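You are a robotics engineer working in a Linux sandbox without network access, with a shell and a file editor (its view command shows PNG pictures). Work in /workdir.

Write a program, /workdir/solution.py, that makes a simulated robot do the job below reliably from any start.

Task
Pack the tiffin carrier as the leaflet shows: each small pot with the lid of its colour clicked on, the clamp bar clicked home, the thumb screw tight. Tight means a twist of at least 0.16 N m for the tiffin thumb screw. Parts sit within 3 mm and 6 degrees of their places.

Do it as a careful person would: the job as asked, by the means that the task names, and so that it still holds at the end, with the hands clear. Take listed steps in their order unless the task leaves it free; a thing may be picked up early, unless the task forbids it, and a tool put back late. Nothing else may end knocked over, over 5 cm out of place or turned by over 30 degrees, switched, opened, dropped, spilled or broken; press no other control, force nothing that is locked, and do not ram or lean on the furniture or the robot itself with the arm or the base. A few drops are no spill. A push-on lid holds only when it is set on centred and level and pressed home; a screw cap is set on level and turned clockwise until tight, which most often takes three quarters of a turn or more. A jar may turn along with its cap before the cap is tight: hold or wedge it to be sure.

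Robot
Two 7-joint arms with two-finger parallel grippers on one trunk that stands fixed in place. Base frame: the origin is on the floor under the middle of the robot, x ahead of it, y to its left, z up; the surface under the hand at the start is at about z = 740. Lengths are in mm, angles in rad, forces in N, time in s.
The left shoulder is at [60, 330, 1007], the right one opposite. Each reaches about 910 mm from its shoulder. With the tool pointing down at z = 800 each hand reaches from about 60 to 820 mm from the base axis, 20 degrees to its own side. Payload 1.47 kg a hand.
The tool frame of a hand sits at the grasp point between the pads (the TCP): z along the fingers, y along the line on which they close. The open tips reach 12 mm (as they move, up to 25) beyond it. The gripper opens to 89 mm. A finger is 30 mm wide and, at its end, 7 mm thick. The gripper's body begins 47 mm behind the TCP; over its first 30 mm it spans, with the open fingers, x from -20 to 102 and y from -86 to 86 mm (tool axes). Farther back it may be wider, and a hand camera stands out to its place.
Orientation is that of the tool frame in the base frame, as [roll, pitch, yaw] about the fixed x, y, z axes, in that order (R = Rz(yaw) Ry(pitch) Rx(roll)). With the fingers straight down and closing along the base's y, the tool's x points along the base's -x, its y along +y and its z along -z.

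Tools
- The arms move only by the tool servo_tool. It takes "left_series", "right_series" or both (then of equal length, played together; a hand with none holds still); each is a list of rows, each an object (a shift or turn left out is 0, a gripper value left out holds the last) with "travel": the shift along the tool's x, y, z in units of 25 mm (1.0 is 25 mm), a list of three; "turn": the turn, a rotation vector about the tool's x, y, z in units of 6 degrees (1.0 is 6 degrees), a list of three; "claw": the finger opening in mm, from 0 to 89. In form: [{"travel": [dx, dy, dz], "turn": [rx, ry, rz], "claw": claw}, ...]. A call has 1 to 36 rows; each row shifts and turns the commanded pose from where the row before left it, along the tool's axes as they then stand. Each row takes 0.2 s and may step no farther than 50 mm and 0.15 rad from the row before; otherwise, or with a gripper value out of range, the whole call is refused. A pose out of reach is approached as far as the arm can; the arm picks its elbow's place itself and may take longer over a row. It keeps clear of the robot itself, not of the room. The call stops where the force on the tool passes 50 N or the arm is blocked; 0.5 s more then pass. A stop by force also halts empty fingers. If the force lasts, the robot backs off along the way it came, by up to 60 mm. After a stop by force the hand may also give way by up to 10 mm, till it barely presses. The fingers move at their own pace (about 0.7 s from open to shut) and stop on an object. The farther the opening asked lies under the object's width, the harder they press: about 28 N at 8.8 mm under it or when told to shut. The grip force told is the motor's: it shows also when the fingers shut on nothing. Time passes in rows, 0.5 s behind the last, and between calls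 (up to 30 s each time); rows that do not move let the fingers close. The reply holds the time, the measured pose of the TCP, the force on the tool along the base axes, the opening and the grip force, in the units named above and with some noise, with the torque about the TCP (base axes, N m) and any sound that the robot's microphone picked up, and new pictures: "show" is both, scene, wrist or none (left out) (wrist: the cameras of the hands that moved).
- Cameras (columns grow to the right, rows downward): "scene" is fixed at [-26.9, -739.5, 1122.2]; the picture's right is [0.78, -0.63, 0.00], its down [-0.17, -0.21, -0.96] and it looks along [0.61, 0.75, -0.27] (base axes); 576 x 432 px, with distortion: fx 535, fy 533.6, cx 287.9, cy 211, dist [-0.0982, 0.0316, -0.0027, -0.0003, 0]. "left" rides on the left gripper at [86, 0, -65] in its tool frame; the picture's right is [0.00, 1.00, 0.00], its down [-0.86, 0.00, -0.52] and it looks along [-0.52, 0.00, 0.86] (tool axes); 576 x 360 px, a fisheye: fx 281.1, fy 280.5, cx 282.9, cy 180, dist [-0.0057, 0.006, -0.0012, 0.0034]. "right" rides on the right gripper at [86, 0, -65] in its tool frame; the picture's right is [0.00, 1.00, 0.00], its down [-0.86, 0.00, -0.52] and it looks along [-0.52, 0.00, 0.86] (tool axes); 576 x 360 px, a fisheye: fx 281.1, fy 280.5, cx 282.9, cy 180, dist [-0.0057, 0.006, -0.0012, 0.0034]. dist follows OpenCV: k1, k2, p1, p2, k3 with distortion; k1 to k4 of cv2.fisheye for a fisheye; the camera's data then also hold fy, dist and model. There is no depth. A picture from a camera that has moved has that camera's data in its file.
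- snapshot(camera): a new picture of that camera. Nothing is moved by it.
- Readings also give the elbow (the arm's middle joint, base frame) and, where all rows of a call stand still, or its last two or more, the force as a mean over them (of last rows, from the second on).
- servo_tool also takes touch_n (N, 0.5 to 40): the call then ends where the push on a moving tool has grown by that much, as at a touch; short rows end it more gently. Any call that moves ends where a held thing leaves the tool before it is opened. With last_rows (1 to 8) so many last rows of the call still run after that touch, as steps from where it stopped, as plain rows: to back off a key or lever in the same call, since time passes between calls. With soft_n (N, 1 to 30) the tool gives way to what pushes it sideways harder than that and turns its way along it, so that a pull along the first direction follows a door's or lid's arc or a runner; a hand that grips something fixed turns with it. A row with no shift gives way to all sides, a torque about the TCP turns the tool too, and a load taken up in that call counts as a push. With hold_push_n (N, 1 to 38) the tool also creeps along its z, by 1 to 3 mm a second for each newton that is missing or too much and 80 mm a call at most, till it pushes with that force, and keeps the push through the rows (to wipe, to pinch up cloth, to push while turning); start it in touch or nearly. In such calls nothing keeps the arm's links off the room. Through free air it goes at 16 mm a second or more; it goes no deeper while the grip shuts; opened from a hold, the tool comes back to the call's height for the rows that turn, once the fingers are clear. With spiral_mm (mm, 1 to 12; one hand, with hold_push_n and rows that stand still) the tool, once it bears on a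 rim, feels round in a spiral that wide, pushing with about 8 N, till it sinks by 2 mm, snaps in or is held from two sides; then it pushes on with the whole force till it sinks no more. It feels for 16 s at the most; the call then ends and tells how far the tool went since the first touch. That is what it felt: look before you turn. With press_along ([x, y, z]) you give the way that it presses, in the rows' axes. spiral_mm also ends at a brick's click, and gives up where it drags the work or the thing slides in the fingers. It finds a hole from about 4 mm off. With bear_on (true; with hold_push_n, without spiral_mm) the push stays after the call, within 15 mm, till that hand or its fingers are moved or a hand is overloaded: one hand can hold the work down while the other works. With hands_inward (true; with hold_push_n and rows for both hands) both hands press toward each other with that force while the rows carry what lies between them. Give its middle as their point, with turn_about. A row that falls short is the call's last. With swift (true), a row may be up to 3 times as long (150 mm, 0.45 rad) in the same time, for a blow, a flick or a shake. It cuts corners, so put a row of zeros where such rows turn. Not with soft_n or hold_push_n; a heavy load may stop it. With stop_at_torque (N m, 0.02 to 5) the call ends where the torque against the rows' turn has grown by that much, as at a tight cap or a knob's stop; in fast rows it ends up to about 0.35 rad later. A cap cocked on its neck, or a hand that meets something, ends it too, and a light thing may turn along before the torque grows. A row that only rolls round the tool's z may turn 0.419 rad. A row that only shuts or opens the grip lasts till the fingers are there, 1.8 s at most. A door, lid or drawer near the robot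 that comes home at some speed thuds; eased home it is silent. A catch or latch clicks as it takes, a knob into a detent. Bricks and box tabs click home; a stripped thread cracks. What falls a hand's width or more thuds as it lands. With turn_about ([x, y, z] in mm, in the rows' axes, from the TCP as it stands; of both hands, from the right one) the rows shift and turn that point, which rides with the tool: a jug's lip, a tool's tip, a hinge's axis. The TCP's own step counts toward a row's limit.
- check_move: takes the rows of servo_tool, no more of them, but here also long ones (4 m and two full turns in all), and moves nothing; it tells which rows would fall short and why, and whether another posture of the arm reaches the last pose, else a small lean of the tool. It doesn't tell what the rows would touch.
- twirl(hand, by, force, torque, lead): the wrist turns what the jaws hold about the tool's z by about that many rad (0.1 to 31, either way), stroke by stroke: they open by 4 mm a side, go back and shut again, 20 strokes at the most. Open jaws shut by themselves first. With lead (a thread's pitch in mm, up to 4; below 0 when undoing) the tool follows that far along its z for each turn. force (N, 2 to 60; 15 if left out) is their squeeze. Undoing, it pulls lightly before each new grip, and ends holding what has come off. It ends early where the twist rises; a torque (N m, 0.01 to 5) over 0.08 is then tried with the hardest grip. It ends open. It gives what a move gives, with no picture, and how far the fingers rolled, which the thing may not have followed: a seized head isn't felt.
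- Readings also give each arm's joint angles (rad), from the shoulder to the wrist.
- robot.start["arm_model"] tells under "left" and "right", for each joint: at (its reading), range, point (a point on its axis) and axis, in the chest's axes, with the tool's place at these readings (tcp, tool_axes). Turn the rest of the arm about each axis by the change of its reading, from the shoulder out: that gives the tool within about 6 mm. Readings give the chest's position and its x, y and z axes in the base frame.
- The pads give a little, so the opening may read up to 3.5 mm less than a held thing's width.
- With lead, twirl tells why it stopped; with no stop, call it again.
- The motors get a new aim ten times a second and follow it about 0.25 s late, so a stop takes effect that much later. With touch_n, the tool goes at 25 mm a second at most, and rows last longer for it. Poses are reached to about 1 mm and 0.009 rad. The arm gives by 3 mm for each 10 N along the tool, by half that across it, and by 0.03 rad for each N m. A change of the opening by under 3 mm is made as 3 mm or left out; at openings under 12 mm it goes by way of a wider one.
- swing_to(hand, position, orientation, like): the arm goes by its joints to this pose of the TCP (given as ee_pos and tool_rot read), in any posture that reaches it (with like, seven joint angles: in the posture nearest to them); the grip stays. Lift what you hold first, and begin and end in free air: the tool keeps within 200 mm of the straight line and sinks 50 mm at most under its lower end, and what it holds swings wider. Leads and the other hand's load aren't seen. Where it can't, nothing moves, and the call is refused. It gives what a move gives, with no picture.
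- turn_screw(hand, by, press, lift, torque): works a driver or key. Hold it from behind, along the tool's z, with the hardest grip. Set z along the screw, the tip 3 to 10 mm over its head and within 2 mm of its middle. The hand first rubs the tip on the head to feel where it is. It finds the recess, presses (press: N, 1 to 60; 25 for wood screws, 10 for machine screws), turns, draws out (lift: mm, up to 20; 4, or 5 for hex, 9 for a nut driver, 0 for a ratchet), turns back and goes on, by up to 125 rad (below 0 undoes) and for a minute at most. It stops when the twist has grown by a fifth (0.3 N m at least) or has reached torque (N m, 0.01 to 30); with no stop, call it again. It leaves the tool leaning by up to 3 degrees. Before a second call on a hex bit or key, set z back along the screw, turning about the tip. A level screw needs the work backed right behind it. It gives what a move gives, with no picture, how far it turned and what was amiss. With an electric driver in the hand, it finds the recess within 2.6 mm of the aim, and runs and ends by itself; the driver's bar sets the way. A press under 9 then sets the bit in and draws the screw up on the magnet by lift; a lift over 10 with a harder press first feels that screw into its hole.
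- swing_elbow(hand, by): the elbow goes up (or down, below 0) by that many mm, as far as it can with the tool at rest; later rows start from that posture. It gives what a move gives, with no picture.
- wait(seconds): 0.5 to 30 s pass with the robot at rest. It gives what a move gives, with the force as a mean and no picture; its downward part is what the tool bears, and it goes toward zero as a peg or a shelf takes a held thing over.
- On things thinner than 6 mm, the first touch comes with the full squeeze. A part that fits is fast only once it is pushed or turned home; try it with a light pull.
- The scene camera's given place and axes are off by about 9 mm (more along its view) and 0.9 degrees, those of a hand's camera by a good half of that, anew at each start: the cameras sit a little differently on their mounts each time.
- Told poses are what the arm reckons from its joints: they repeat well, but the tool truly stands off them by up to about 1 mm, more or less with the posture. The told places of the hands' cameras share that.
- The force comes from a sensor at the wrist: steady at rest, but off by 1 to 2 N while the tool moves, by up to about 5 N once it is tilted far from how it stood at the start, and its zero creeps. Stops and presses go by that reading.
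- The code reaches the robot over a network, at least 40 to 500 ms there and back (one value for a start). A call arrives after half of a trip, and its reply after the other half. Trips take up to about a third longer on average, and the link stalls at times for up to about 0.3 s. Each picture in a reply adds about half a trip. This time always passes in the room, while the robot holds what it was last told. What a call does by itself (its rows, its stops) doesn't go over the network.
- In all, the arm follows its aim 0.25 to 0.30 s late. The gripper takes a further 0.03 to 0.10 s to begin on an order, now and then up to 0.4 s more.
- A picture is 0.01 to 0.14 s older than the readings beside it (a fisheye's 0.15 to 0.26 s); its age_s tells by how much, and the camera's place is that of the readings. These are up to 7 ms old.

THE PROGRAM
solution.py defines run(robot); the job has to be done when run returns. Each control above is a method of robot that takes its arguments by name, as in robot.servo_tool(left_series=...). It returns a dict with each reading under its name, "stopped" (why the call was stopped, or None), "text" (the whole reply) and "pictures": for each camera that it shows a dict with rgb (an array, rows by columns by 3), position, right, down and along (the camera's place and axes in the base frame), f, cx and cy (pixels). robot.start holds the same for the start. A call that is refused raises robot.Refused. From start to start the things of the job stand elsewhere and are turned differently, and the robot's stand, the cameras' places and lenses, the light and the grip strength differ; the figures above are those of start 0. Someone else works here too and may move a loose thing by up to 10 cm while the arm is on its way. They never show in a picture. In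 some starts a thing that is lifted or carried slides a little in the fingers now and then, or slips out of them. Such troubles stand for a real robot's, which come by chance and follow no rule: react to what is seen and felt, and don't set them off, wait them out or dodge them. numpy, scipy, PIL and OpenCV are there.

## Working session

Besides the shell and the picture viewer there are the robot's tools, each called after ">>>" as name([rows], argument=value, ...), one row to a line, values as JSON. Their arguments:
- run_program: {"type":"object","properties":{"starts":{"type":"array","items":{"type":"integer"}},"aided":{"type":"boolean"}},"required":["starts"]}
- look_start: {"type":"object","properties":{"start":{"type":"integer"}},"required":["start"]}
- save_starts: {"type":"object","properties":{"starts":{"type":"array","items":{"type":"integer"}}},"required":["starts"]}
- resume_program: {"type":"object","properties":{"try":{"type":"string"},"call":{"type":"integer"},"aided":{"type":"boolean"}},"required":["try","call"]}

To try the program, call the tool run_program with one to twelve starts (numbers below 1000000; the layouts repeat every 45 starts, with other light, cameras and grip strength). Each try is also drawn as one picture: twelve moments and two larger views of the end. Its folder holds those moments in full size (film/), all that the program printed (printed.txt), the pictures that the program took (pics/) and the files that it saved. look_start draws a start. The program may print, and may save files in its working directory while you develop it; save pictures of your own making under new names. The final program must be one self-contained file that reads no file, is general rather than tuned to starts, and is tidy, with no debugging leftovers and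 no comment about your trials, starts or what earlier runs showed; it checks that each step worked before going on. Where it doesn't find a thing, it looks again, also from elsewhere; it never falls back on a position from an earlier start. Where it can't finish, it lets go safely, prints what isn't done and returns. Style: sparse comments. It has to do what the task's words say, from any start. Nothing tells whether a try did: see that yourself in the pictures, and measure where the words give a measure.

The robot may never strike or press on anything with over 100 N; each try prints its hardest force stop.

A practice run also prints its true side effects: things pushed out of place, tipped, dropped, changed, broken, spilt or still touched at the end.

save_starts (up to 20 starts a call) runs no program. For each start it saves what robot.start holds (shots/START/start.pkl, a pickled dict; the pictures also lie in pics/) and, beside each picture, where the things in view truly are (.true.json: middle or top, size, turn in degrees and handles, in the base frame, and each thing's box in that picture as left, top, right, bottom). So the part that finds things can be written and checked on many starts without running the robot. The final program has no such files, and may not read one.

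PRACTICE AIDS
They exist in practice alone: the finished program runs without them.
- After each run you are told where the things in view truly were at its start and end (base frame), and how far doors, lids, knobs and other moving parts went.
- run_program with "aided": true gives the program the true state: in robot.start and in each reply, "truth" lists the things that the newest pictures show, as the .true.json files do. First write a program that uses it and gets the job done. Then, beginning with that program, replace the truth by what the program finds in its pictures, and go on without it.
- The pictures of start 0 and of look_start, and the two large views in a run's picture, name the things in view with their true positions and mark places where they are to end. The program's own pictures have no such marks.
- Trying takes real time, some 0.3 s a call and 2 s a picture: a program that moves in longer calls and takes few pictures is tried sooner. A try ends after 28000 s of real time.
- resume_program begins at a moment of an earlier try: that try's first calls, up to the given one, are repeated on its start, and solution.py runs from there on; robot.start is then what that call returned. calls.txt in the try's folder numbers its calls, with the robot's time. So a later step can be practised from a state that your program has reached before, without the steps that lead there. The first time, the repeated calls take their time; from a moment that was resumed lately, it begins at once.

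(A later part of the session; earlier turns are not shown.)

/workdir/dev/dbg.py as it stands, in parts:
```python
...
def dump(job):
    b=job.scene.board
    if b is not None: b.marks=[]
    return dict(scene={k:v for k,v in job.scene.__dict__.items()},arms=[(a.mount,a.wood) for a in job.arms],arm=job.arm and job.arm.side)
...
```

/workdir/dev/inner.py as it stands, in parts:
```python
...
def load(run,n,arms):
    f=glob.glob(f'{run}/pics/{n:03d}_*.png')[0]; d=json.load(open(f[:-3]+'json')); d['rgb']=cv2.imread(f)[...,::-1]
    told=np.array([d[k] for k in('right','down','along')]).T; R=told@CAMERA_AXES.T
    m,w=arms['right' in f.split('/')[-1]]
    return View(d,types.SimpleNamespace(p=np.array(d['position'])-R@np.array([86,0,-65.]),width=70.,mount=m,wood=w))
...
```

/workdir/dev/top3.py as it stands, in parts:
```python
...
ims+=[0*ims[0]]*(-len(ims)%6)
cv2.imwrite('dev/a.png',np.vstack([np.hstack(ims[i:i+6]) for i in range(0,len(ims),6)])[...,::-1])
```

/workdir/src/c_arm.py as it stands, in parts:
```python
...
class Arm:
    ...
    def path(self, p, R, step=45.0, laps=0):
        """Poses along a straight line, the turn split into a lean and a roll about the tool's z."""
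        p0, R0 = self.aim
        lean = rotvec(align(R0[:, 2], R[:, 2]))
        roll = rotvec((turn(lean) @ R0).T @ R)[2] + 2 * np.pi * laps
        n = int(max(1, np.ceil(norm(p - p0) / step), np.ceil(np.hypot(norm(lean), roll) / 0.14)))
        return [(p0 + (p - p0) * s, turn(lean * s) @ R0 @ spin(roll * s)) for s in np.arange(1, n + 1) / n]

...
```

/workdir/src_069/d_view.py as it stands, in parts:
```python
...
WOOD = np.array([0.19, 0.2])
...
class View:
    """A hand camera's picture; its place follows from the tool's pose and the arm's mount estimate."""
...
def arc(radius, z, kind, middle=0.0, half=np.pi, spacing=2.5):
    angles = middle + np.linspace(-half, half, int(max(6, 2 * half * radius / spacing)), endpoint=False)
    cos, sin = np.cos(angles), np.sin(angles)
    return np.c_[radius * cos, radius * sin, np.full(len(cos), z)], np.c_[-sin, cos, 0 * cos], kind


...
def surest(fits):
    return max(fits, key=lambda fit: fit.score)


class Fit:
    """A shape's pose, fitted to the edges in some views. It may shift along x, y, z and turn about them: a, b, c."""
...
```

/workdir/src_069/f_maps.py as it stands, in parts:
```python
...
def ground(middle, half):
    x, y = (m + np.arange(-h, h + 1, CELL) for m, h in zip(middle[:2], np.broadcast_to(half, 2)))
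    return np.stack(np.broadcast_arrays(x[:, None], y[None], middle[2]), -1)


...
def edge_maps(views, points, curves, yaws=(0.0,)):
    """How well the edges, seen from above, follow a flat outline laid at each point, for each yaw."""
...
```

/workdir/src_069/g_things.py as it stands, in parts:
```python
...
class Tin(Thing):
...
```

```bash
cd /workdir && cat src/g_things.py
```

```text
# ---------------------------------------------------------------- things

YAWS = rad(np.arange(0, 360, 10))
Grasp = namedtuple('Grasp', 'p R opening width direct cost', defaults=(True, 0.0))


class Thing:
    """A loose part. Its origin is the middle of its underside; depth is how far the finger tips go below its top."""
    free, loose, gripped, slid = 'xy', 'xyzab', 'xy', 'xyzb'
    offset, lag, round, lying, turnable = 0.0, 1.0, True, False, False
    small = property(lambda self: self.radius < 25)
    toppled = property(lambda self: self.small and self.R[2, 2] < 0.95)
    inverted = property(lambda self: self.turnable and self.R[2, 2] < -0.5)

    def __init__(self, name, colour=None):
        self.name, self.colour = name, colour
        self.p, self.R, self.leeway = None, np.eye(3), 1.85

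    def take(self, fit):
        self.p, self.R = fit.p, fit.R

    def overturned(self, p, R):
        return p + R[:, 2] * self.height, R @ DOWN

    def upper(self):
        """The middle of the face that is up, and axes with z out of it."""
        p, R = self.overturned(self.p, self.R) if self.inverted else (self.p, self.R)
        return p + R[:, 2] * self.height, R

    def blocks(self):
        """Upright cylinders (x, y, top, radius) that hold it."""
        return [(*self.p[:2], self.upper()[0][2] + self.radius * norm(self.R[:2, 2]), self.radius)]

    def hull(self):
        return np.vstack([arc(self.radius + 2, z, 'step', spacing=self.radius / 4)[0] for z in (-1, self.height + 1)])

    def rests(self):
        """The ways it can be set down, each with the height of its origin and a cost."""
        return [(0.0, np.eye(3), 0.0)] + [(self.height, DOWN, 45.0)] * self.turnable

    def cue(self, views, points):
        return colour_map(views, points, self.colour, self.radius - 2, (2, self.height - 2))

    def share(self, views, colour, points):
        return average(views, [view.painted(colour) for view in views], points.reshape(1, -1, 3))[0]

    def likeness(self, views, fit):
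        inside = fit.p + arc(0.75 * self.radius, self.height / 2, 'step')[0] @ fit.R.T
        return min(1.0, 3 * self.share(views, self.colour, inside))

    def fit(self, views, p, R=None, free=None, reaches=(8, 4, 2.5, 2)):
        return Fit(views, self.shape, p, R, free or self.free, reaches)

    def guesses(self, views, p, inside):
        """Fits for each way it may rest there: on the board, on the table, or tipped over the board's edge."""
        fits = [self.fit(views, at(p, BOARD))] if inside > -12 else []
        if inside < 20 - self.radius:
            fits.append(self.fit(views, at(p, TABLE)))
        if -self.radius - 10 < inside < 5:
            fits.append(self.fit(views, at(p, BOARD - 4), free=self.loose).doubted())
        return fits

    def grasp(self, point, R, offset, depth, direct=True, cost=0.0, width=None):
        width = width or self.width
        return Grasp(point - R @ [offset, 0, tip_depth(width) - depth], R, max(width + 12, 20), width, direct, cost)

    def grasps(self):
        top, axes = self.upper()
        tilt = align(UP, axes[:, 2])
        for yaw in YAWS:
            yield self.grasp(top, tilt @ down(yaw), self.offset, self.depth)
            for lean in rad([-30, -15, 15, 30]):
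                R = tilt @ down(yaw) @ turn([0, lean, 0])
                yield self.grasp(top, R, -7 * np.sign(lean), self.depth - 2, False, 8 * abs(lean))

    def picks(self):
        """Narrow grasps for taking it out of the divided tin: across its round side or, if it lies, by its ends."""
        axis = self.R[:, 2]
        middle, offsets = self.p + axis * self.height / 2, np.linspace(-1, 1, 9) * (15 if self.lying else 10)
        depth = np.interp(abs(axis[2]), [0, 1], [4.5, self.depth - self.height / 2])
        for yaw, lean, offset, gap in product(bearing(axis) + YAWS, rad([-15, 0, 15]), offsets, (0, 4)):
            R = down(yaw) @ turn([0, lean, 0])
            along = abs(R[:, 1] @ axis)
            if not 0.1 < along < 0.99:
                width = self.height if along > 0.5 else self.width
                grasp = self.grasp(middle, R, offset, depth, False, abs(offset) / 2 - 2.5 * gap, width)
                yield grasp._replace(opening=self.opening - self.width + width + gap)

    def second_grasp(self, R):
        """By its top, clear of the fingers of a hand that holds it from below."""
        return self.grasp(self.p + self.R[:, 2] * self.height, R, 0, self.depth)


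class Cup(Thing):
    """A pot or its lid: open at one end, which lies along its z or against it."""
    turnable, lying = True, property(lambda self: abs(self.R[2, 2]) < 0.5)

    def mouth(self, views, fit):
        """From 1 where the ends look as the fit has them to -1 where they look swapped: the closed one is plain."""
        disc = ground(np.zeros(3), 16).reshape(-1, 3)
        disc, votes = disc[norm(disc, axis=1) < self.radius - 4.9], []
        slopes = disc + UP
        for view in views:
            for way, height in ((-1, 0.8), (1, self.height)):
                middle = fit.p + fit.R[:, 2] * height
                light, weight = view.read(view.colour[..., 0], (middle + disc @ fit.R.T)[None])
                pattern = np.std(light[0] - slopes @ np.linalg.lstsq(slopes, light[0], rcond=None)[0])
                facing_eye = way * unit(view.eye - middle) @ fit.R[:, 2]
                votes.append((way * self.opens * np.clip(pattern / (light.mean() + 5) / 0.025 - 2, -1, 1),
                              weight.min() * max(facing_eye - 0.4, 0)))
        votes, weights = np.array(votes).T
        return votes @ weights / (weights.sum() + 0.1)

    def likeness(self, views, fit):
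        likeness = super().likeness(views, fit)
        if fit.R[2, 2] > 0.5:
            return likeness
        mouth = self.mouth(views, fit)
        return likeness * (0.7 + 0.25 * mouth if fit.R[2, 2] > -0.5 else 0.6 + mouth)


class Pot(Cup):
    radius, height, shape = 17.0, 24.0, staticmethod(pot_shape)
    width, squeeze, opening, depth, opens = 34.0, 29.0, 39.0, 9.5, 1

    def blocks(self):
        return [(*(self.p + self.R[:, 2] * 12 + UP * 17), 21)] if self.lying else super().blocks()

    def rests(self):
        """Also on its edge, so that it settles upright, or on its side."""
        return super().rests() + [(self.radius * np.sin(rad(tilt)), turn([0, way * rad(tilt), 0]), cost)
                                  for way in (-1, 1) for tilt, cost in ((15, 6), (30, 12), (90, 45))]

    def guesses(self, views, p, inside):
        fits = super().guesses(views, p, inside)
        for floor in [z for z, may in ((BOARD, inside > -8), (TABLE, inside < 0)) if may]:
            for yaw in YAWS[::3]:
                R = spin(yaw) @ turn([0, np.pi / 2, 0])
                fits.append(self.fit(views, at(p, floor + self.radius) - R[:, 2] * 12, R, 'xyc'))
        return fits

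    def grasps(self):
        """A hand can stand a lying pot up only if its camera is on the side of the mouth, so that it ends on top."""
        if not self.lying:
            yield from super().grasps()
            return
        axis = self.R[:, 2]
        for way, lean, cost in ((-1, -30, 0), (-1, -15, 1), (-1, 0, 2), (1, 0, 20)):
            R = down(bearing(way * axis)) @ turn([0, rad(lean), 0])
            yield self.grasp(self.p + axis * 15, R, 0, 5.5 + lean / 20, False, cost)


class Cap(Cup):
    radius, height, shape = 20.0, 11.6, staticmethod(cap_shape)
    width, squeeze, opening, depth, opens = 39.5, 33.0, 44.0, 9.0, -1


class Laddoo(Thing):
    radius, height, shape, loose, slid = 17.0, 32.0, staticmethod(laddoo_shape), 'xyz', 'xyz'
    width, squeeze, opening, depth, lag = 32.3, 30.6, 36.0, 19.5, 1.6

    def cue(self, views, points):
        return colour_map(views, points, self.colour, 14, (15,))


class Lid(Thing):
    radius, height, shape, slid = 59.0, 26.0, staticmethod(lid_shape), 'xzb'
    width, squeeze, opening, depth = 24.0, 0.0, 35.0, 13.5
    ring = arc(58.6, 7.2, 'step')

    def blocks(self):
        return [(*self.p[:2], self.p[2] + 12 + 59 * norm(self.R[:2, 2]), 59), (*self.p[:2], self.p[2] + 26, 12)]

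    def cue(self, views, points):
        return edge_maps(views, points, [self.ring])[0]

    def likeness(self, views, fit):
        rings = np.array([fit.p + arc(r, z, 'step', spacing=r / 3)[0][:16] @ fit.R.T for r, z in ((6, 25), (45, 9))])
        knob, plate = average(views, [view.colour[..., 0] for view in views], rings)
        return float(np.clip(2.5 * (1 - knob / (plate + 1)), 0, 1))


class Frame(Thing):
    radius, height, free, shape = 60.0, FRAME_HEIGHT, 'xyc', staticmethod(frame_shape())
    ring = arc(58, BASE_HEIGHT, 'step')

    def cue(self, views, points):
        return edge_maps(views, points, [self.ring])[0]


class Tin(Thing):
    radius, height, free, shape, gripped, slid = 59.0, TIN_HEIGHT, 'xyc', staticmethod(tin_shape), 'xzabc', 'zab'
    width, squeeze, opening, round = 5.7, 0.0, 16.0, False
    ring = arc(TIN_RADIUS, TIN_HEIGHT, 'ridge')

    def __init__(self, name, filled, colour=None):
        super().__init__(name, colour)
        self.depth = TIN_HEIGHT - filled - 2

    def blocks(self):
        return super().blocks() + [(*(self.p + self.R @ [end * 63, 0, 41]), 14) for end in (-1, 1)]

    def hollow(self):
        """Blocks for its floor, wall and dividers."""
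        walls = [(arc(58.5, TIN_HEIGHT, 'step')[0], 3)] + [(curve[0], 1.5) for curve in dividers()]
        return [(*(self.p + UP * (TIN_FLOOR + 3)), 60)] + [
            (*(self.p + self.R @ point + UP * 3), radius) for points, radius in walls for point in points[::2]]

    def hull(self):
        return np.vstack([super().hull(), [(x, y, z) for x in (-73, 73) for y in (-13, 13) for z in (25, 40)]])

    def cue(self, views, points):
        level, raised = (edge_maps(views, points + UP * z, [self.ring])[0] for z in (0, 6))
        return np.maximum(level, 0.8 * raised)

    def fit(self, views, p, R=None, free=None, reaches=(8, 4, 2.5, 2)):
        if R is not None:
            return super().fit(views, p, R, free, reaches)
        rim = Fit(views, tin_rim, p, None, free or 'xy', reaches)
        turns = np.array([(rim.R @ spin(yaw)).T for yaw in rad(np.arange(0, 180, 0.75))])
        lugs = np.array([(end * x, y, LUG_TOP) for end in (-1, 1) for x in range(63, 71) for y in (-10.8, 10.8)])
        best = ridges(views, rim.p + lugs @ turns, 4 * turns[:, 1:2]).argmax()
        return super().fit(views, rim.p, turns[best].T, (free or 'xy') + 'c', (2.5, 2))

    def likeness(self, views, fit):
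        inside = fit.p + ground(UP * 36, 24) @ fit.R.T
        red, yellow = (self.share(views, colour, inside) for colour in ('red', 'yellow'))
        if self.colour:
            return float(np.clip(3 * yellow if self.colour == 'yellow' else 3 * red - yellow, 0, 1))
        ways = np.array([fit.R @ heading(rad(angle)) for angle in (45, 135, 225, 315)])
        walls = fit.p + fit.R[:, 2] * 17 + ways[:, None] * np.arange(6, 45)[:, None]
        divided = np.clip(np.median(ridges(views, walls, 3.5 * np.roll(ways, 1, 0)[:, None])) / 0.06 - 0.3, 0, 1)
        return float(np.clip(1 - 3 * max(red, yellow), 0, 1) * (divided if 'divided' in self.name else 1 - divided))

    def grasps(self):
        """By the wall, about midway between the lugs."""
        for side in (-90, 90):
            for off in (0, -15, 15, -45, 45):
                angle = rad(side + off)
                rim = self.p + self.R @ at(TIN_WALL * heading(angle), TIN_HEIGHT)
                for way in (-1, 1):
                    R = self.R @ down(angle + way * np.pi / 2)
                    yield self.grasp(rim, R, 0, self.depth, abs(off) < 20, abs(off) / 5)


class Bar(Thing):
    radius, height, free, shape, gripped, slid = 69.0, 16.0, 'xyc', staticmethod(bar_shape), 'xyc', 'xyzbc'
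    width, squeeze, opening, depth, round, turnable = 21.9, 0.0, 34.0, 13.0, False, True
    yaws = rad(np.arange(0, 180, 7.5))

    def blocks(self):
        return [(*(self.upper()[0] + self.R[:, 0] * x), 15) for x in np.linspace(-58, 58, 7)]

    def hull(self):
        return np.array([(x, y, z) for x in (-70, 0, 70) for y in (-14, 14) for z in (0, 16)], float)

    def cue(self, views, points):
        return edge_maps(views, points + UP * 6, bar_shape(UP * 300), self.yaws).max(0)

    def likeness(self, views, fit):
        """The hole tells best which face is up."""
        hole = Fit(views, lambda eye: bar_shape(eye)[:1], fit.p, fit.R, 'xy', (3, 2))
        return 0.3 * hole.score + (0.7 if fit.R[2, 2] > 0 else 0.52)

    def guesses(self, views, p, inside):
        maps = edge_maps(views, ground(p + UP * 6, 80), bar_shape(UP * 300), self.yaws)
        R = spin(self.yaws[maps[:, 40, 40].argmax()])
        fits = []
        for axes, levels in ((R, (BOARD + 10, BOARD, TABLE)), (R @ DOWN, (BOARD + 22, BOARD + 16, TABLE + 16))):
            fits += [self.fit(views, at(p, z), axes, reaches=(5, 3, 2)) for z in levels]
            best = surest(fits[-3:])
            fits.append(self.fit(views, best.p, best.R, 'xyzabc', (4, 2.5, 2)).doubted())
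        return fits

    def grasps(self):
        top, axes = self.upper()
        for yaw in (0, np.pi):
            for lean in rad([0, -20, 20]):
                R = axes @ down(yaw) @ turn([0, lean, 0])
                yield self.grasp(top, R, 0, self.depth - 15 * abs(lean), not lean, 8 * abs(lean))

    def second_grasp(self, R):
        return self.grasp(self.p + self.R[:, 2] * self.height, R, 36, self.depth, width=17.5)


class Screw(Thing):
    """Its origin is the middle of its head, and its z points away from the shank."""
    radius, height, free, shape, slid = 16.0, 15.0, 'xyc', staticmethod(screw_shape), 'xy'
    width, squeeze, holder, lying = 29.7, 0.0, None, True

    def blocks(self):
        return [(*(self.p - self.R[:, 2] * s + UP * r), r) for s, r in ((0, 16), (18, 6), (27, 6))]

    def hull(self):
        return np.vstack([arc(r, z, 'step')[0] for r, z in ((17, 8), (17, -8), (6, -32))])

    def rests(self):
        return [(14.8, turn([0, pitch, 0]), 0.0) for pitch in (-np.pi / 2, np.pi / 2)]

    def cue(self, views, points):
        return colour_map(views, points, self.colour, 11, (8, 18))

    def likeness(self, views, fit):
        return min(1.0, 1.5 * self.share(views, self.colour, fit.p - fit.R[:, 2] * np.arange(0, 29, 2)[:, None]))

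    def guesses(self, views, p, inside):
        """Lying level, leaning on its tip, on its head or in its holder."""
        layers, fits = [view.painted(self.colour) for view in views], []
        for floor in [z for z, may in ((BOARD, inside > -12), (TABLE, inside < 10)) if may]:
            for height, slope in ((14.8, 0), (16.4, 0.445)):
                head = at(p, floor + height)
                ways = np.array([unit(heading(angle) + UP * slope) for angle in rad(np.arange(0, 360, 6))])
                shank = average(views, layers, head - ways[:, None] * np.arange(12, 30, 1.5)[:, None])
                fits += [self.fit(views, head, align(UP, ways[best])) for best in peaks(shank, ways, 0.7, 2, 0.05)]
            fits.append(self.fit(views, at(p, floor + 7), DOWN, 'xy'))
        if norm((p - self.holder)[:2]) < 25:
            fits.append(self.fit(views, at(p, BOARD + 29), None, 'xy'))
        if inside > 30:
            return fits
        best = max(fits, key=lambda fit: fit.score * self.likeness(views, fit))
        loose = self.fit(views, best.p, best.R, 'xyzabc', (6, 3, 2)).doubted()
        return fits + [loose] if norm(loose.p - best.p) < 8 else fits

    def grasps(self):
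        """By the head with the camera on the head's side, so that a level hand sets it upright; else by the shank."""
        axis = self.R[:, 2]
        if axis[2] > 0.9:
            for yaw in YAWS:
                yield self.grasp(self.p, down(yaw), 0, 5)
        elif axis[2] < -0.9:
            for yaw in YAWS:
                yield self.grasp(self.p - 24 * axis, down(yaw) @ turn([0, rad(-35), 0]), -2, 4, False, 0, 8)
        else:
            for way in (-1, 1):
                for lean in rad([0, -25, -12, 15, 30]):
                    R = down(bearing(way * axis)) @ turn([0, lean, 0])
                    direct = way < 0 and rad(60) < np.arccos(axis[2]) + lean < rad(97)
                    yield self.grasp(self.p, R, 7 * way, 6, direct, 8 * abs(lean))
                yield self.grasp(self.p - 22 * axis, down(bearing(way * axis)), -9 * way, 5, False, 3, 8)
```

```bash
cd /workdir && cat src/d_view.py src/e_shapes.py src/f_maps.py
```

```text
# ---------------------------------------------------------------- pictures

CAMERA_AT = np.array([86.3, 0.0, -64.2])
CAMERA_AXES = np.array([[0, 1, 0], [-0.856, 0, -0.517], [-0.517, 0, 0.856]]).T
OPPONENT = np.array([[0.58, 0.58, 0.58], [1.4, -1.4, 0], [0.8, 0.8, -1.6]], np.float32).T
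# Tints are log(R/G), log(G/B), balanced on the board's wood. Colours: least and most hue, least saturation.
WOOD = np.array([0.19, 0.2])
COLOURS = {'red': (-45, 25, 0.2), 'orange': (48, 65.5, 0.55), 'yellow': (66, 100, 0.42), 'green': (105, 180, 0.24)}


def sample(image, pixels):
    flat = np.asarray(pixels, np.float32).reshape(pixels.shape[0], -1, 2)
    values = cv2.remap(image, flat[..., 0], flat[..., 1], cv2.INTER_LINEAR, borderValue=0)
    return values.reshape(pixels.shape[:-1] + image.shape[2:])


class View:
    """A hand camera's picture; its place follows from the tool's pose and the arm's mount estimate."""

    def __init__(self, picture, arm):
        self.arm, self.p, self.width = arm, arm.p, arm.width
        self.rgb = cv2.GaussianBlur(picture['rgb'].astype(np.float32), (0, 0), 0.6)
        self.colour = self.rgb @ OPPONENT
        self.tint, self.paints = -np.diff(np.log(self.rgb + 8), axis=2), {}
        told = np.array([picture[k] for k in ('right', 'down', 'along')]).T
        self.told_axes = Rotation.from_matrix(told).as_matrix()
        self.R = Rotation.from_matrix(told @ CAMERA_AXES.T).as_matrix()
        self.focal = np.array([picture['f'], picture.get('fy', picture['f'])])
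        self.middle = np.array([picture['cx'], picture['cy']])
        self.dist = np.r_[np.array(picture['dist'], float)[:4][::-1], 1.0]
        self.clear = self.clear_pixels()

    @property
    def eye(self):
        return self.p + self.R @ (CAMERA_AT + self.arm.mount[3:6])

    @property
    def axes(self):
        return self.told_axes @ turn(self.arm.mount[:3])

    def project(self, points):
        d = (np.asarray(points, float) - self.eye) @ self.axes
        r = np.hypot(d[..., 0], d[..., 1]) + 1e-9
        angle = np.arctan2(r, d[..., 2])
        stretch = angle * np.polyval(self.dist, np.minimum(angle, 1.3) ** 2) / r * (1 + self.arm.mount[6])
        return d[..., :2] * stretch[..., None] * self.focal + self.middle

    def read(self, layer, points):
        """The layer's values at these points, and how well each point is seen."""
        pixels = self.project(points)
        weight = (sample(self.clear, pixels) > 0.99) * np.clip((620 - norm(points - self.eye, axis=-1)) / 250, 0, 1)
        return sample(layer, pixels), weight.astype(np.float32)

    def painted(self, colour):
        if colour not in self.paints:
            least, most, saturation = COLOURS[colour]
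            u, v = np.moveaxis(self.tint - self.arm.wood + WOOD, 2, 0)
            hue = np.degrees(np.arctan2(v, u))
            share = (hue > least) * (hue < most) * np.clip((np.hypot(u, v) - saturation) / 0.12 + 0.5, 0, 1)
            self.paints[colour] = share.astype(np.float32)
        return self.paints[colour]

    def blank(self, mask, points):
        points = points[(points - self.eye) @ self.axes[:, 2] > 0.1 * norm(points - self.eye, axis=1)]
        if len(points) > 2:
            cv2.fillConvexPoly(mask, cv2.convexHull(self.project(points).astype(np.int32)), 0)

    def without(self, points):
        """This view with the body that spans these points masked out."""
        view = copy.copy(self)
        view.clear = self.clear.copy()
        self.blank(view.clear, points)
        return view

    def overlap(self, colour, shape, p, R):
        """How well a shape at this pose coincides with a patch of this colour."""
        outside = np.ones_like(self.clear)
        self.blank(outside, p + np.vstack([curve[0] for curve in shape((self.eye - p) @ R)]) @ R.T)
        body = 1 - outside
        paint = self.painted(colour) * cv2.dilate(body, np.ones((15, 15)))
        return (paint * body).sum() / (np.maximum(paint, body).sum() + 1)

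    def clear_pixels(self):
        """Where the picture shows the room rather than the fingers or the lens's dark corners."""
        rows, columns = self.rgb.shape[:2]
        clear = np.zeros((rows, columns), np.uint8)
        cv2.circle(clear, tuple(self.middle.astype(int).tolist()), 280, 1, -1)
        clear[[0, 1, -2, -1]] = clear[:, [0, 1, -2, -1]] = 0
        half, tip = self.width / 2, tip_depth(self.width)
        margin = 1.0 if self.arm.mount.any() else 5.0
        for side in (-1, 1):
            pad = [(x * (15 + margin), side * (half + y), tip + z) for x in (-1, 1)
                   for y, z in ((-margin, margin), (7 + margin, margin), (-margin, -40), (12 + margin, -40))]
            link = [(x * (16 + margin), side * y, z) for x in (-1, 1)
                    for y, z in ((half, tip - 38), (half + 32, tip - 38), (half + 40, tip - 52), (0, -55), (50, -75))]
            for part in (pad, link):
                self.blank(clear, self.p + np.array(part) @ self.R.T)
        return clear.astype(np.float32)

    def seek(self, points, tangents, kind, reach):
        """The edge nearest to each point of a curve: its pixel, the curve's normal and the edge's strength."""
        pixels = self.project(points)
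        along = self.project(points + tangents * 0.1) - pixels
        along /= norm(along, axis=1, keepdims=True) + 1e-9
        normal = along[:, ::-1] * [1, -1]
        zoom = np.ones(len(points))
        if kind == 'ridge':
            zoom = np.clip(0.8 * self.focal[0] / norm(points - self.eye, axis=1), 1, 2.5)
        offsets = np.arange(-reach - 2, reach + 2.1, 0.5)
        grid = pixels[:, None] + (normal * zoom[:, None])[:, None] * offsets[:, None]
        profile = sum(sample(self.colour, grid + along[:, None] * k) for k in (-1, 0, 1)) / 3
        if kind == 'ridge':
            light = profile[..., 0]
            response = light[:, 4:-4] - 0.7 * np.maximum(light[:, :-8], light[:, 8:]) \
                - 0.3 * np.minimum(light[:, :-8], light[:, 8:])
        else:
            change = profile[:, 5:-3] - profile[:, 3:-5]
            response = norm(change * ([0.3, 1, 1] if kind == 'hue' else [1, 1, 1]), axis=2)
        offsets = offsets[4:-4]
        peaks = (response[:, 1:-1] >= response[:, :-2]) & (response[:, 1:-1] > response[:, 2:])
        merit = response[:, 1:-1] * peaks * np.exp(-0.7 * (offsets[1:-1] / reach) ** 2)
        best, row = merit.argmax(1) + 1, np.arange(len(points))
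        low, top, high = (response[row, best + k] for k in (-1, 0, 1))
        shift = offsets[best] + 0.25 * np.clip((high - low) / np.maximum(2 * top - low - high, 1e-6), -1, 1)
        found = pixels + normal * (shift * zoom)[:, None]
        seen = sample(self.clear, np.stack([pixels, found], 1)).min(1) > 0.99
        strength = np.where(merit.max(1) > 0, np.clip(top / 12, 0, 1), 0)
        return found[seen], normal[seen], strength[seen], seen


# ---------------------------------------------------------------- outlines
# A shape gives its visible curves (points, tangents, kind of edge) for an eye in the thing's own frame.

def arc(radius, z, kind, middle=0.0, half=np.pi, spacing=2.5):
    angles = middle + np.linspace(-half, half, int(max(6, 2 * half * radius / spacing)), endpoint=False)
    cos, sin = np.cos(angles), np.sin(angles)
    return np.c_[radius * cos, radius * sin, np.full(len(cos), z)], np.c_[-sin, cos, 0 * cos], kind


def line(a, b, kind='step', spacing=2.5):
    a, b = np.array(a, float), np.array(b, float)
    s = np.linspace(0.1, 0.9, int(max(2, norm(b - a) / spacing)))[:, None]
    return a + (b - a) * s, np.tile(unit(b - a), (len(s), 1)), kind


def drum(eye, radius, bottom, top, kind):
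    """The silhouette of a cylinder."""
    towards, half = bearing(eye), np.arccos(min(1, radius / max(norm(eye[:2]), 1e-6)))
    spacing = min(2.5, radius / 10)
    curves = [arc(radius, z, kind, towards + np.pi, np.pi - half, spacing) for z, faces in
              ((top, eye[2] > top), (bottom, eye[2] < bottom)) if faces]
    if half > 0.1:
        curves += [arc(radius, z, kind, towards, half, spacing) for z, faces in
                   ((top, eye[2] > top), (bottom, eye[2] < bottom)) if not faces]
        for side in (radius * heading(towards - half), radius * heading(towards + half)):
            curves.append(line(at(side, bottom), at(side, top), kind, spacing))
    return curves


def residuals(marks, R, p):
    return np.concatenate([((view.project(p + points @ R.T) - found) * normal).sum(1) * weight
                           for view, points, found, normal, weight in marks])


def adjust(misfit, x, scale, stiffness):
    """One robust least-squares step from x, each unknown drawn to zero by its stiffness."""
    error = misfit(x)
    J = np.stack([(misfit(x + 0.05 * nudge) - error) / 0.05 for nudge in np.eye(len(x))], 1)
    step = np.zeros(len(x))
    for _ in range(12):
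        weighted = J.T / (1 + ((error + J @ step) / scale) ** 2)
        step = -np.linalg.solve(weighted @ J + stiffness * np.eye(len(x)), weighted @ error + stiffness * x)
    return x + step


def surest(fits):
    return max(fits, key=lambda fit: fit.score)


class Fit:
    """A shape's pose, fitted to the edges in some views. It may shift along x, y, z and turn about them: a, b, c."""

    def __init__(self, views, shape, p, R=None, free='xy', reaches=(8, 4, 2.5, 2), axes=np.eye(3), pivot=0.0):
        self.p, self.R, self.axes, self.pivot = np.array(p, float), np.eye(3) if R is None else R, axes, pivot
        self.score, self.count, self.marks = 0.0, 0, []
        index = ['xyzabc'.index(letter) for letter in free]
        for reach in reaches:
            self.marks = self.gather(views, shape, reach)
            self.count = sum(len(mark[1]) for mark in self.marks)
            if self.count < 12:
                self.score = 0.0
                return
            x = adjust(lambda x: residuals(self.marks, *self.moved(index, x)), np.zeros(len(index)), reach / 4, 0.02)
            self.R, self.p = self.moved(index, x)
            weight = np.concatenate([mark[4] for mark in self.marks])
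            self.score = np.mean(weight * (np.abs(residuals(self.marks, self.R, self.p)) < 0.9 * weight))

    def doubted(self):
        """Marks the fit down, so that one with fewer freedoms wins where it does about as well."""
        self.score -= 0.06
        return self

    def moved(self, index, x):
        change = np.zeros(6)
        change[index] = x
        R = turn(self.axes @ change[3:] / 50) @ self.R
        return R, self.p + self.axes @ change[:3] + (self.R[:, 2] - R[:, 2]) * self.pivot

    def gather(self, views, shape, reach):
        marks = []
        for view in views:
            curves, own = shape(self.R.T @ (view.eye - self.p)), []
            for kind in sorted({curve[2] for curve in curves}):
                points, tangents = (np.vstack([curve[k] for curve in curves if curve[2] == kind]) for k in (0, 1))
                found, normal, weight, seen = view.seek(self.p + points @ self.R.T, tangents @ self.R.T, kind, reach)
                own.append((points[seen], found, normal, weight))
            marks.append((view, *map(np.concatenate, zip(*own))))
        return [mark for mark in marks if len(mark[1])]


def tin_rim(eye):
    return [arc(TIN_RADIUS, TIN_HEIGHT, 'ridge')]


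def tin_lugs(eye):
    curves = []
    for end in (-1, 1):
        slope = -end * unit(eye - [end * 65, 0, LUG_TOP])[[0, 2]]
        start = 60.5 + (TIN_HEIGHT - LUG_TOP + 1) * max(0, slope[0] / abs(slope[1]))
        if start < 67:
            curves += [line([end * start, y, LUG_TOP], [end * 71, y, LUG_TOP], 'ridge', 0.7) for y in (-10.8, 10.8)]
    return curves


def tin_shape(eye):
    return tin_rim(eye) + tin_lugs(eye)


def tin_close_up(eye):
    """Both edges of the beaded rim, and the nearer lugs as boxes."""
    points, tangents, kind = arc(57.2, 44.2, 'step', spacing=4)
    out = np.cross(tangents, eye - points)
    curves = [(points + way * 1.3 * out / norm(out, axis=1, keepdims=True), tangents, kind) for way in (-1, 1)]
    root, tip = np.sign(eye[0]) * np.array([59, 71.3])
    for middle in (-10.8, 10.8):
        near, far = middle + np.sign(eye[1] - middle) * np.array([1.4, -1.4])
        curves += [line([root, y, z], [tip, y, z], spacing=1) for y, z in ((far, 38), (near, 38), (near, 26.6))]
        curves.append(line([tip, near, 38], [tip, near, 26.6], spacing=2))
    return curves


def dividers():
    return [line(UP * 17, at(50 * heading(angle), 17), 'ridge', 1.2) for angle in rad([45, 135, 225, 315])]


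def frame_shape(level=0.0):
    """The frame's outline above this height; the uprights stand on its x axis."""
    def shape(eye):
        curves = [] if level else [arc(58, BASE_HEIGHT, 'step')]
        for end in (-1, 1):
            corners = np.array([[end * x, y, 0] for x in (61.3, 64.3) for y in (-7.5, 7.5)])
            angles = [wrap(bearing(corner - eye) - bearing(corners.mean(0) - eye)) for corner in corners]
            for corner in corners[[np.argmin(angles), np.argmax(angles)]]:
                curves.append(line(at(corner, level + 5), at(corner, 198), 'step', 2.5 if not level else 1.5))
            curves.append(line([end * 62.8, -4.5, FRAME_HEIGHT], [end * 62.8, 4.5, FRAME_HEIGHT], 'ridge', 0.7))
        return curves
    return shape


def pot_shape(eye):
    return drum(eye, 16.9, 1.7, 24.1, 'hue') + [arc(16.2, 24, 'ridge', bearing(eye), 1.3, 1.2)]


def pot_rim(eye):
    return [arc(16.2, 24, 'ridge', spacing=1.2)]


def cap_shape(eye):
    return drum(eye, 19.6, 0.8, 11.6, 'hue')


def cap_top(eye):
    return [arc(19.4, 11.6, 'step', spacing=1.5)]


def laddoo_shape(eye):
    middle = np.array([0, 0, 15.3])
    distance = norm(eye - middle)
    points, tangents, kind = arc(16.8 * np.sqrt(1 - (16.8 / distance) ** 2), 16.8 ** 2 / distance, 'hue', spacing=1.5)
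    R = align(UP, unit(eye - middle))
    return [(middle + points @ R.T, tangents @ R.T, kind)]


def lid_shape(eye):
    return [arc(58.6, 7.2, 'step')] + drum(eye, 11.2, 10.5, 25.3, 'step')


def bar_shape(eye):
    """Above, a boss stands out and the hole is wider."""
    face, curves = 0, [arc(4.1, 0, 'step', spacing=0.8)]
    if eye[2] > 0:
        face, curves = 12, [arc(5.1, 16, 'step', spacing=1), arc(11, 16, 'step', bearing(eye) + np.pi, 1.2, 1)]
    for end in (-1, 1):
        curves += [line([end * x, -y, face], [end * x, y, face], spacing=1)
                   for x, y in ((68.5, 11.8), (65.4, 8.6), (60.3, 8.6))]
        for side in (-1, 1):
            curves += [line([end * a, side * y, face], [end * b, side * y, face], spacing=1.5)
                       for a, b, y in ((12, 57, 8.6), (56, 68.5, 11.8))]
    return curves


def screw_shape(eye):
    """Origin in the middle of the head, z away from the shank."""
    curves = screw_head(eye)
    for points, tangents, kind in drum(eye, 3.9, -30.5, -12, 'hue'):
        through = points + (eye - points) * ((-7 - points[:, 2]) / (eye[2] - points[:, 2] + 1e-6))[:, None]
        seen = (points[:, 2] < -12.5) & ((eye[2] < -7) | (norm(through[:, :2], axis=1) > 16))
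        if seen.any():
            curves.append((points[seen], tangents[seen], kind))
    return curves


def screw_head(eye):
    return drum(eye, 14.45, -6.7, 6.7, 'hue')


def board_shape(eye):
    corners = [np.r_[BOARD_HALF * signs, 0] for signs in ((1, 1), (1, -1), (-1, -1), (-1, 1))]
    return [line(a, b, 'hue', 8) for a, b in zip(corners, corners[1:] + corners[:1])]


# ---------------------------------------------------------------- maps of where a thing may lie

CELL = 2.0


def ground(middle, half):
    x, y = (m + np.arange(-h, h + 1, CELL) for m, h in zip(middle[:2], np.broadcast_to(half, 2)))
    return np.stack(np.broadcast_arrays(x[:, None], y[None], middle[2]), -1)


def correlate(image, kernel):
    return cv2.filter2D(image.astype(np.float32), -1, kernel.astype(np.float32), borderType=cv2.BORDER_CONSTANT)


def edge_maps(views, points, curves, yaws=(0.0,)):
    """How well the edges, seen from above, follow a flat outline laid at each point, for each yaw."""
    outline, tangents = (np.vstack([curve[k] for curve in curves]) for k in (0, 1))
    layers = 0
    for view in views:
        image, weight = view.read(view.colour, points + UP * outline[:, 2].mean())
        weight = cv2.erode(weight, np.ones((3, 3)))
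        along_x, along_y = np.gradient(image, axis=(0, 1))
        edge = ((along_x + 1j * along_y) ** 2).sum(-1)
        edge *= weight / (np.abs(edge) + 60)
        layers = layers + np.dstack([edge.real, edge.imag, weight])
    layers = cv2.GaussianBlur(layers, (0, 0), 1.0)
    size, maps = int(norm(outline[:, :2], axis=1).max() / CELL) + 1, []
    for yaw in yaws:
        cells = np.round((outline @ spin(yaw).T)[:, :2] / CELL).astype(int) + size
        angle = 2 * (bearing(tangents.T) + yaw)
        kernel = np.zeros((2 * size + 1, 2 * size + 1, 3))
        np.add.at(kernel, tuple(cells.T), np.c_[-np.cos(angle), -np.sin(angle), np.ones(len(angle))] / len(angle))
        real, imaginary, weight = (correlate(layers[..., k], kernel[..., k]) for k in range(3))
        maps.append((real + imaginary) / (weight + 0.3))
    return np.array(maps)


def colour_map(views, points, colour, radius, levels):
    """How much of a stack of discs at each point has this colour."""
    disc = norm(ground(np.zeros(3), 20), axis=-1) <= radius
    votes = weights = 0
    for view in views:
        layer = view.painted(colour)
        for level in levels:
            image, weight = view.read(layer, points + UP * level)
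            votes, weights = votes + image * weight, weights + weight
    return correlate(votes, disc) / (correlate(weights, disc) + 0.2 * disc.sum() * len(levels))


def peaks(score, points, apart, count, least):
    score = score.copy()
    for _ in range(count):
        best = np.unravel_index(score.argmax(), score.shape)
        if score[best] < least:
            return
        yield best
        score[norm(points - points[best], axis=-1) < apart] = 0


def average(views, layers, points):
    """The weighted mean over the views of a layer along the last axis but one of the points."""
    values, weights = zip(*(view.read(layer, points) for view, layer in zip(views, layers)))
    return (np.array(values) * weights).sum((0, -1)) / (np.sum(weights, (0, -1)) + 1e-3)


def ridges(views, points, across):
    """How much brighter each row of points is than what lies beside it."""
    light = [view.colour[..., 0] for view in views]
    on, left, right = (average(views, light, points + k * across) for k in (0, -1, 1))
    return (on - (left + right) / 2) / (np.median(on) + 10)
```

```bash
cd /workdir && cat > dev/pn.py <<'E'
"""pn.py RUN cols scale n,n,.. [crop x0,y0,x1,y1]: montage of a try's own pictures"""
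import sys,glob,cv2,numpy as np
run,cols,k=glob.glob('runs/'+sys.argv[1]+'*')[0],int(sys.argv[2]),float(sys.argv[3])
ims=[]
for n in sys.argv[4].split(','):
    im=cv2.imread(glob.glob(f'{run}/pics/{int(n):03d}_*.png')[0])
    if len(sys.argv)>5: x0,y0,x1,y1=map(int,sys.argv[5].split(',')); im=im[y0:y1,x0:x1]
    im=np.clip((im/255.)**0.75*255,0,255).astype(np.uint8)
    im=cv2.resize(im,None,fx=k,fy=k,interpolation=cv2.INTER_CUBIC); cv2.putText(im,n,(4,16),0,0.55,(0,255,255),2); ims.append(im)
ims+=[0*ims[0]]*(-len(ims)%cols)
cv2.imwrite('dev/a.png',np.vstack([np.hstack(ims[i:i+cols]) for i in range(0,len(ims),cols)]))
E
python3 dev/pn.py 070_start211 4 1.2 211,230,237,245,247,249,312,314,327,335,359,366,447,453,458,468 160,10,420,250
```

```text
(no output)
```

View /workdir/dev/a.png

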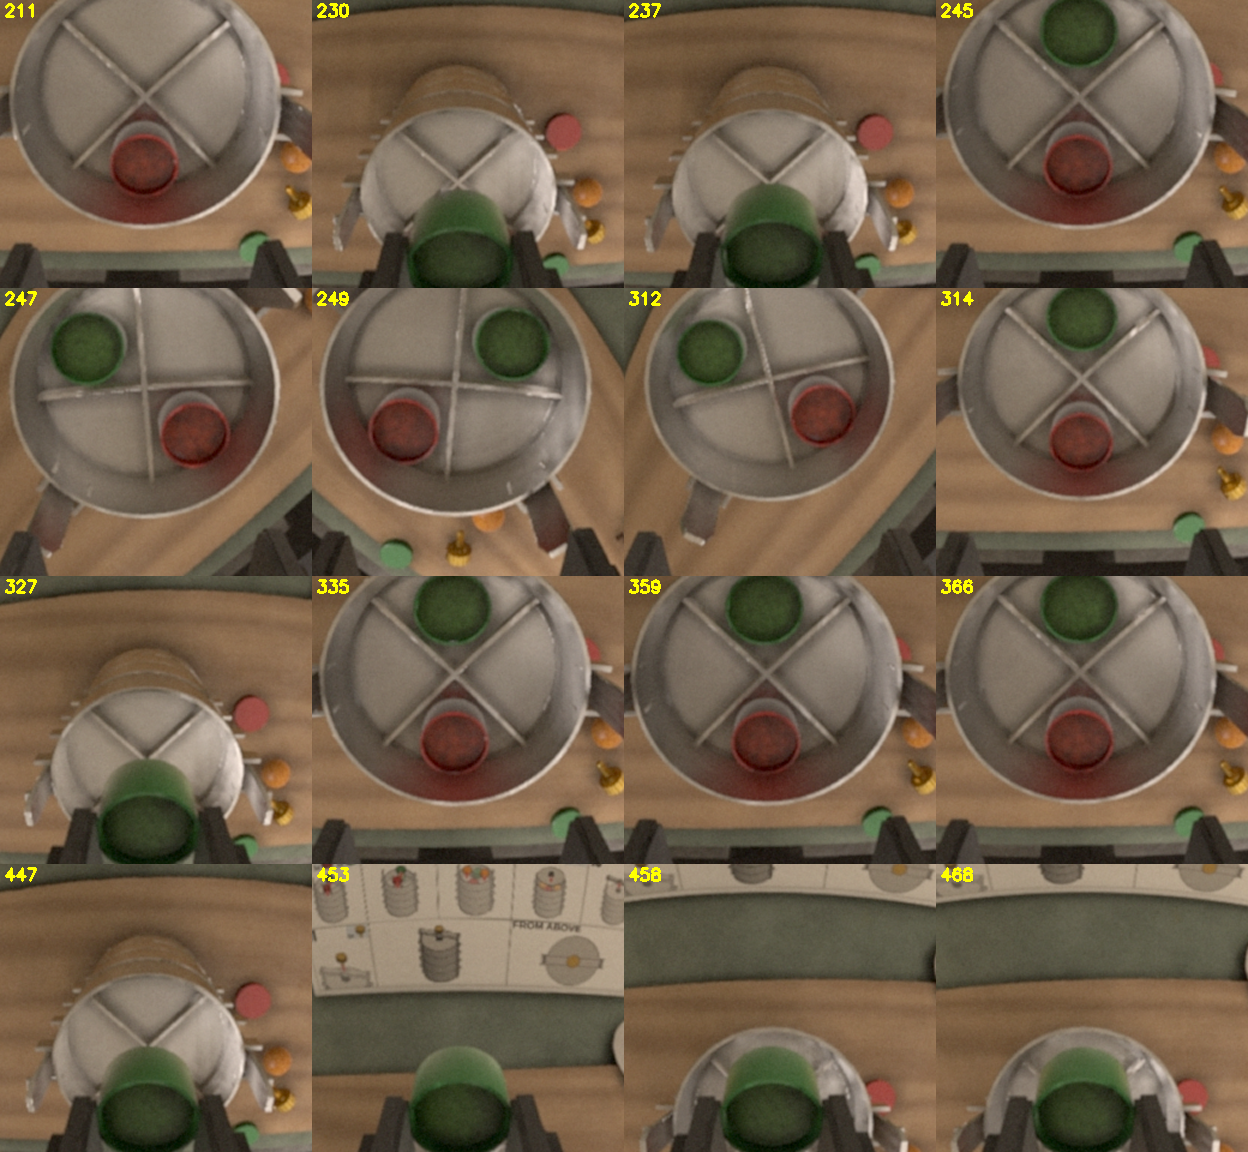

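```bash
cd /workdir && cat dev/t1.py; cat > dev/pr0.py <<'E'
import sys; sys.path.insert(0,'dev')
from t1 import *
import re
out=[]
for f in sorted(glob.glob('runs/0[5-6]*/log.txt')):
    run=f[:-8]
    if not glob.glob(run+'/shots.pkl'): continue
    want=[]; shot=None
    for l in open(f):
        if l.startswith('  shot'): shot=int(l.split()[1])
        m=re.match(r'    take (pickle pot|chutney pot) \[\s*([-\d.]+)\s+([-\d.]+)\s+883.3\] err \[(.*?)\]',l)
        if m and shot is not None: want.append((shot,m[1],np.array([float(m[2]),float(m[3]),883.3]),np.array(m[4].split(),float)))
    if not want: continue
    try: S=pickle.load(open(run+'/shots.pkl','rb'))
    except Exception as e: continue
    for shot,name,p,e in want[:4]:
        if shot<len(S) and abs(S[shot]['p'][2]-995)<3: out.append((run[5:],name,p,e,S[shot]))
print(len(out)); pickle.dump(out,open('dev/pr.pkl','wb'))
E
timeout 550 python3 dev/pr0.py
```

```text
import sys; sys.path.insert(0,'dev')
from off import *
import types
def views(run):
    S=pickle.load(open(glob.glob(f'runs/{run}*')[0]+'/shots.pkl','rb')); out=[]
    for s in S:
        arm=types.SimpleNamespace(p=s['p'],width=s['w'],mount=s['mount'],wood=s['wood'],side=s['side'])
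        v=View(s['pic'],arm); v.truth={t['name']:t for t in s['truth'] or []}; v.tag=s['tag']; v.raw=s['pic']['rgb']; out.append(v)
    return out
if __name__=='__main__':
  for run,tag,name,z in (('020','c70','rice tin',758.3),('020','c96','dal tin',798.3),('020','c121','egg curry tin',838.3),('025',-1,'dal tin',798.3)):
    V=views(run); v=V[-1] if tag==-1 else [v for v in V if v.tag==tag][0]
    t=v.truth[name]
    f=Fit([v],tin_shape,[447,90,z],spin(rad(-91)),'xyzabc',(6,3,2,2))
    print(name,t['centre'],t['tilt'],'fit',(f.p+f.R[:,2]*22).round(1),np.degrees(f.R[:2,2]).round(1),round(f.score,2),f.count)
130
```

```bash
cd /workdir && cat > dev/pr1.py <<'E'
import sys; sys.path.insert(0,'dev')
from inner import *
D=pickle.load(open('dev/pr.pkl','rb'))
shapes={'ridge':pot_rim,'hue17':lambda e:[arc(17.0,23.5,'hue',spacing=1.2)],'step17':lambda e:[arc(17.0,23.5,'step',spacing=1.2)],
 'both':lambda e:[arc(16.2,24,'ridge',spacing=1.2),arc(17.0,23.5,'hue',spacing=1.2)],
 'bothstep':lambda e:[arc(16.2,24,'ridge',spacing=1.2),arc(17.0,23.5,'step',spacing=1.2)]}
res={}
for run,name,p,e,s in D:
    arm=types.SimpleNamespace(p=s['p'],width=s['w'],mount=s['mount'],wood=s['wood'],side=s['side'])
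    v=View(s['pic'],arm); true=p-e*[1,1,0]
    for k,sh in shapes.items():
        f=surest(Fit([v],sh,true+[1.5,-1,0],None,'xy',r) for r in((6,3,2),(16,8,4,2)))
        res.setdefault((name,k),[]).append([f.score,*(f.p-true)[:2],*(f.p-p)[:2],np.median(v.colour[...,0])])
for k,r in res.items():
    r=np.array(r); print(k,len(r),'score min %.2f p10 %.2f med %.2f'%tuple(np.percentile(r[:,0],[0,10,50])),'err',r[:,1:3].mean(0).round(2),r[:,1:3].std(0).round(2),'vs ridge',r[:,3:5].mean(0).round(2),r[:,3:5].std(0).round(2),np.abs(r[:,3:5]).max(0).round(1))
print(np.percentile(r[:,5],[0,5,25,50,75,100]))
arms=[(np.zeros(7)+1e-9,WOOD)]*2
for n in (245,247,249,335,359,366):
    v=load('runs/070_start211',n,arms)
    pts=ground(np.array([500,-10,878.3]),100); m=edge_maps([v],pts,[Tin.ring])[0]
    tin=Fit([v],tin_rim,pts[np.unravel_index(m.argmax(),m.shape)],None,'xyz',(12,6,3,2,2))
    print(n,'light %.0f'%np.median(v.colour[...,0]),end=' ')
    for k,sh in shapes.items():
        f=surest(Fit([v],sh,tin.p+[33,0,5],None,'xy',r) for r in((6,3,2),(16,8,4,2)))
        print(k,'%.2f'%f.score,(f.p-tin.p)[:2].round(1),end=' | ')
    print()
E
timeout 550 python3 dev/pr1.py
```

```text
('pickle pot', 'ridge') 67 score min 0.41 p10 0.65 med 0.77 err [-0.01 -0.02] [0.55 0.51] vs ridge [0. 0.] [0.03 0.03] [0.  0.1]
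('pickle pot', 'hue17') 67 score min 0.38 p10 0.64 med 0.69 err [ 0.13 -0.01] [0.57 0.5 ] vs ridge [0.14 0.02] [0.45 0.13] [3.4 0.5]
('pickle pot', 'step17') 67 score min 0.48 p10 0.58 med 0.67 err [ 0.19 -0.13] [0.54 0.56] vs ridge [ 0.2  -0.11] [0.47 0.22] [2.8 0.9]
('pickle pot', 'both') 67 score min 0.33 p10 0.66 med 0.73 err [ 0.04 -0.03] [0.56 0.5 ] vs ridge [ 0.05 -0.  ] [0.44 0.09] [3.4 0.5]
('pickle pot', 'bothstep') 67 score min 0.48 p10 0.67 med 0.73 err [ 0.06 -0.06] [0.48 0.5 ] vs ridge [ 0.07 -0.03] [0.12 0.08] [0.4 0.3]
('chutney pot', 'ridge') 63 score min 0.40 p10 0.43 med 0.48 err [-0.36 -0.02] [0.55 0.99] vs ridge [ 0. -0.] [0.03 0.03] [0.  0.1]
('chutney pot', 'hue17') 63 score min 0.29 p10 0.77 med 0.91 err [-0.31  0.05] [0.51 0.6 ] vs ridge [0.05 0.07] [0.18 0.56] [0.8 3.8]
('chutney pot', 'step17') 63 score min 0.42 p10 0.49 med 0.59 err [ 0.24 -0.16] [0.95 0.85] vs ridge [ 0.6  -0.14] [0.85 0.73] [2.  3.2]
('chutney pot', 'both') 63 score min 0.29 p10 0.60 med 0.70 err [-0.33  0.08] [0.5  0.56] vs ridge [0.03 0.09] [0.17 0.64] [1.  4.6]
('chutney pot', 'bothstep') 63 score min 0.38 p10 0.62 med 0.72 err [-0.32  0.05] [0.5  0.58] vs ridge [0.04 0.07] [0.18 0.61] [1.  4.5]
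[ 93.81 108.07 136.07 144.63 159.66 204.91]
245 light 119 ridge 0.33 [33.3  0.1] | hue17 0.77 [33.5  0. ] | step17 0.55 [35.2  0.3] | both 0.54 [33.4  0. ] | bothstep 0.55 [33.4  0. ] | 
247 light 108 ridge 0.32 [33.2 -1.5] | hue17 0.80 [33.3  0.3] | step17 0.63 [33.3  0.4] | both 0.48 [33.3  0.4] | bothstep 0.40 [33.3  0.4] | 
249 light 125 ridge 0.41 [33.2  1.4] | hue17 0.72 [33.4 -0.1] | step17 0.58 [35.   0.8] | both 0.54 [33.5 -0.1] | bothstep 0.47 [33.7 -0.4] | 
335 light 122 ridge 0.35 [33.1  0.8] | hue17 0.80 [33.4  0.7] | step17 0.88 [33.3  0.8] | both 0.58 [33.3  0.7] | bothstep 0.63 [33.3  0.8] | 
359 light 113 ridge 0.38 [33.1  0.6] | hue17 0.76 [33.4  0.5] | step17 0.82 [33.4  0.5] | both 0.56 [33.3  0.5] | bothstep 0.60 [33.3  0.5] | 
366 light 122 ridge 0.35 [33.2  0.5] | hue17 0.81 [33.4  0.5] | step17 0.53 [35.1  0.6] | both 0.58 [33.3  0.5] | bothstep 0.61 [33.3  0.5] | 
```

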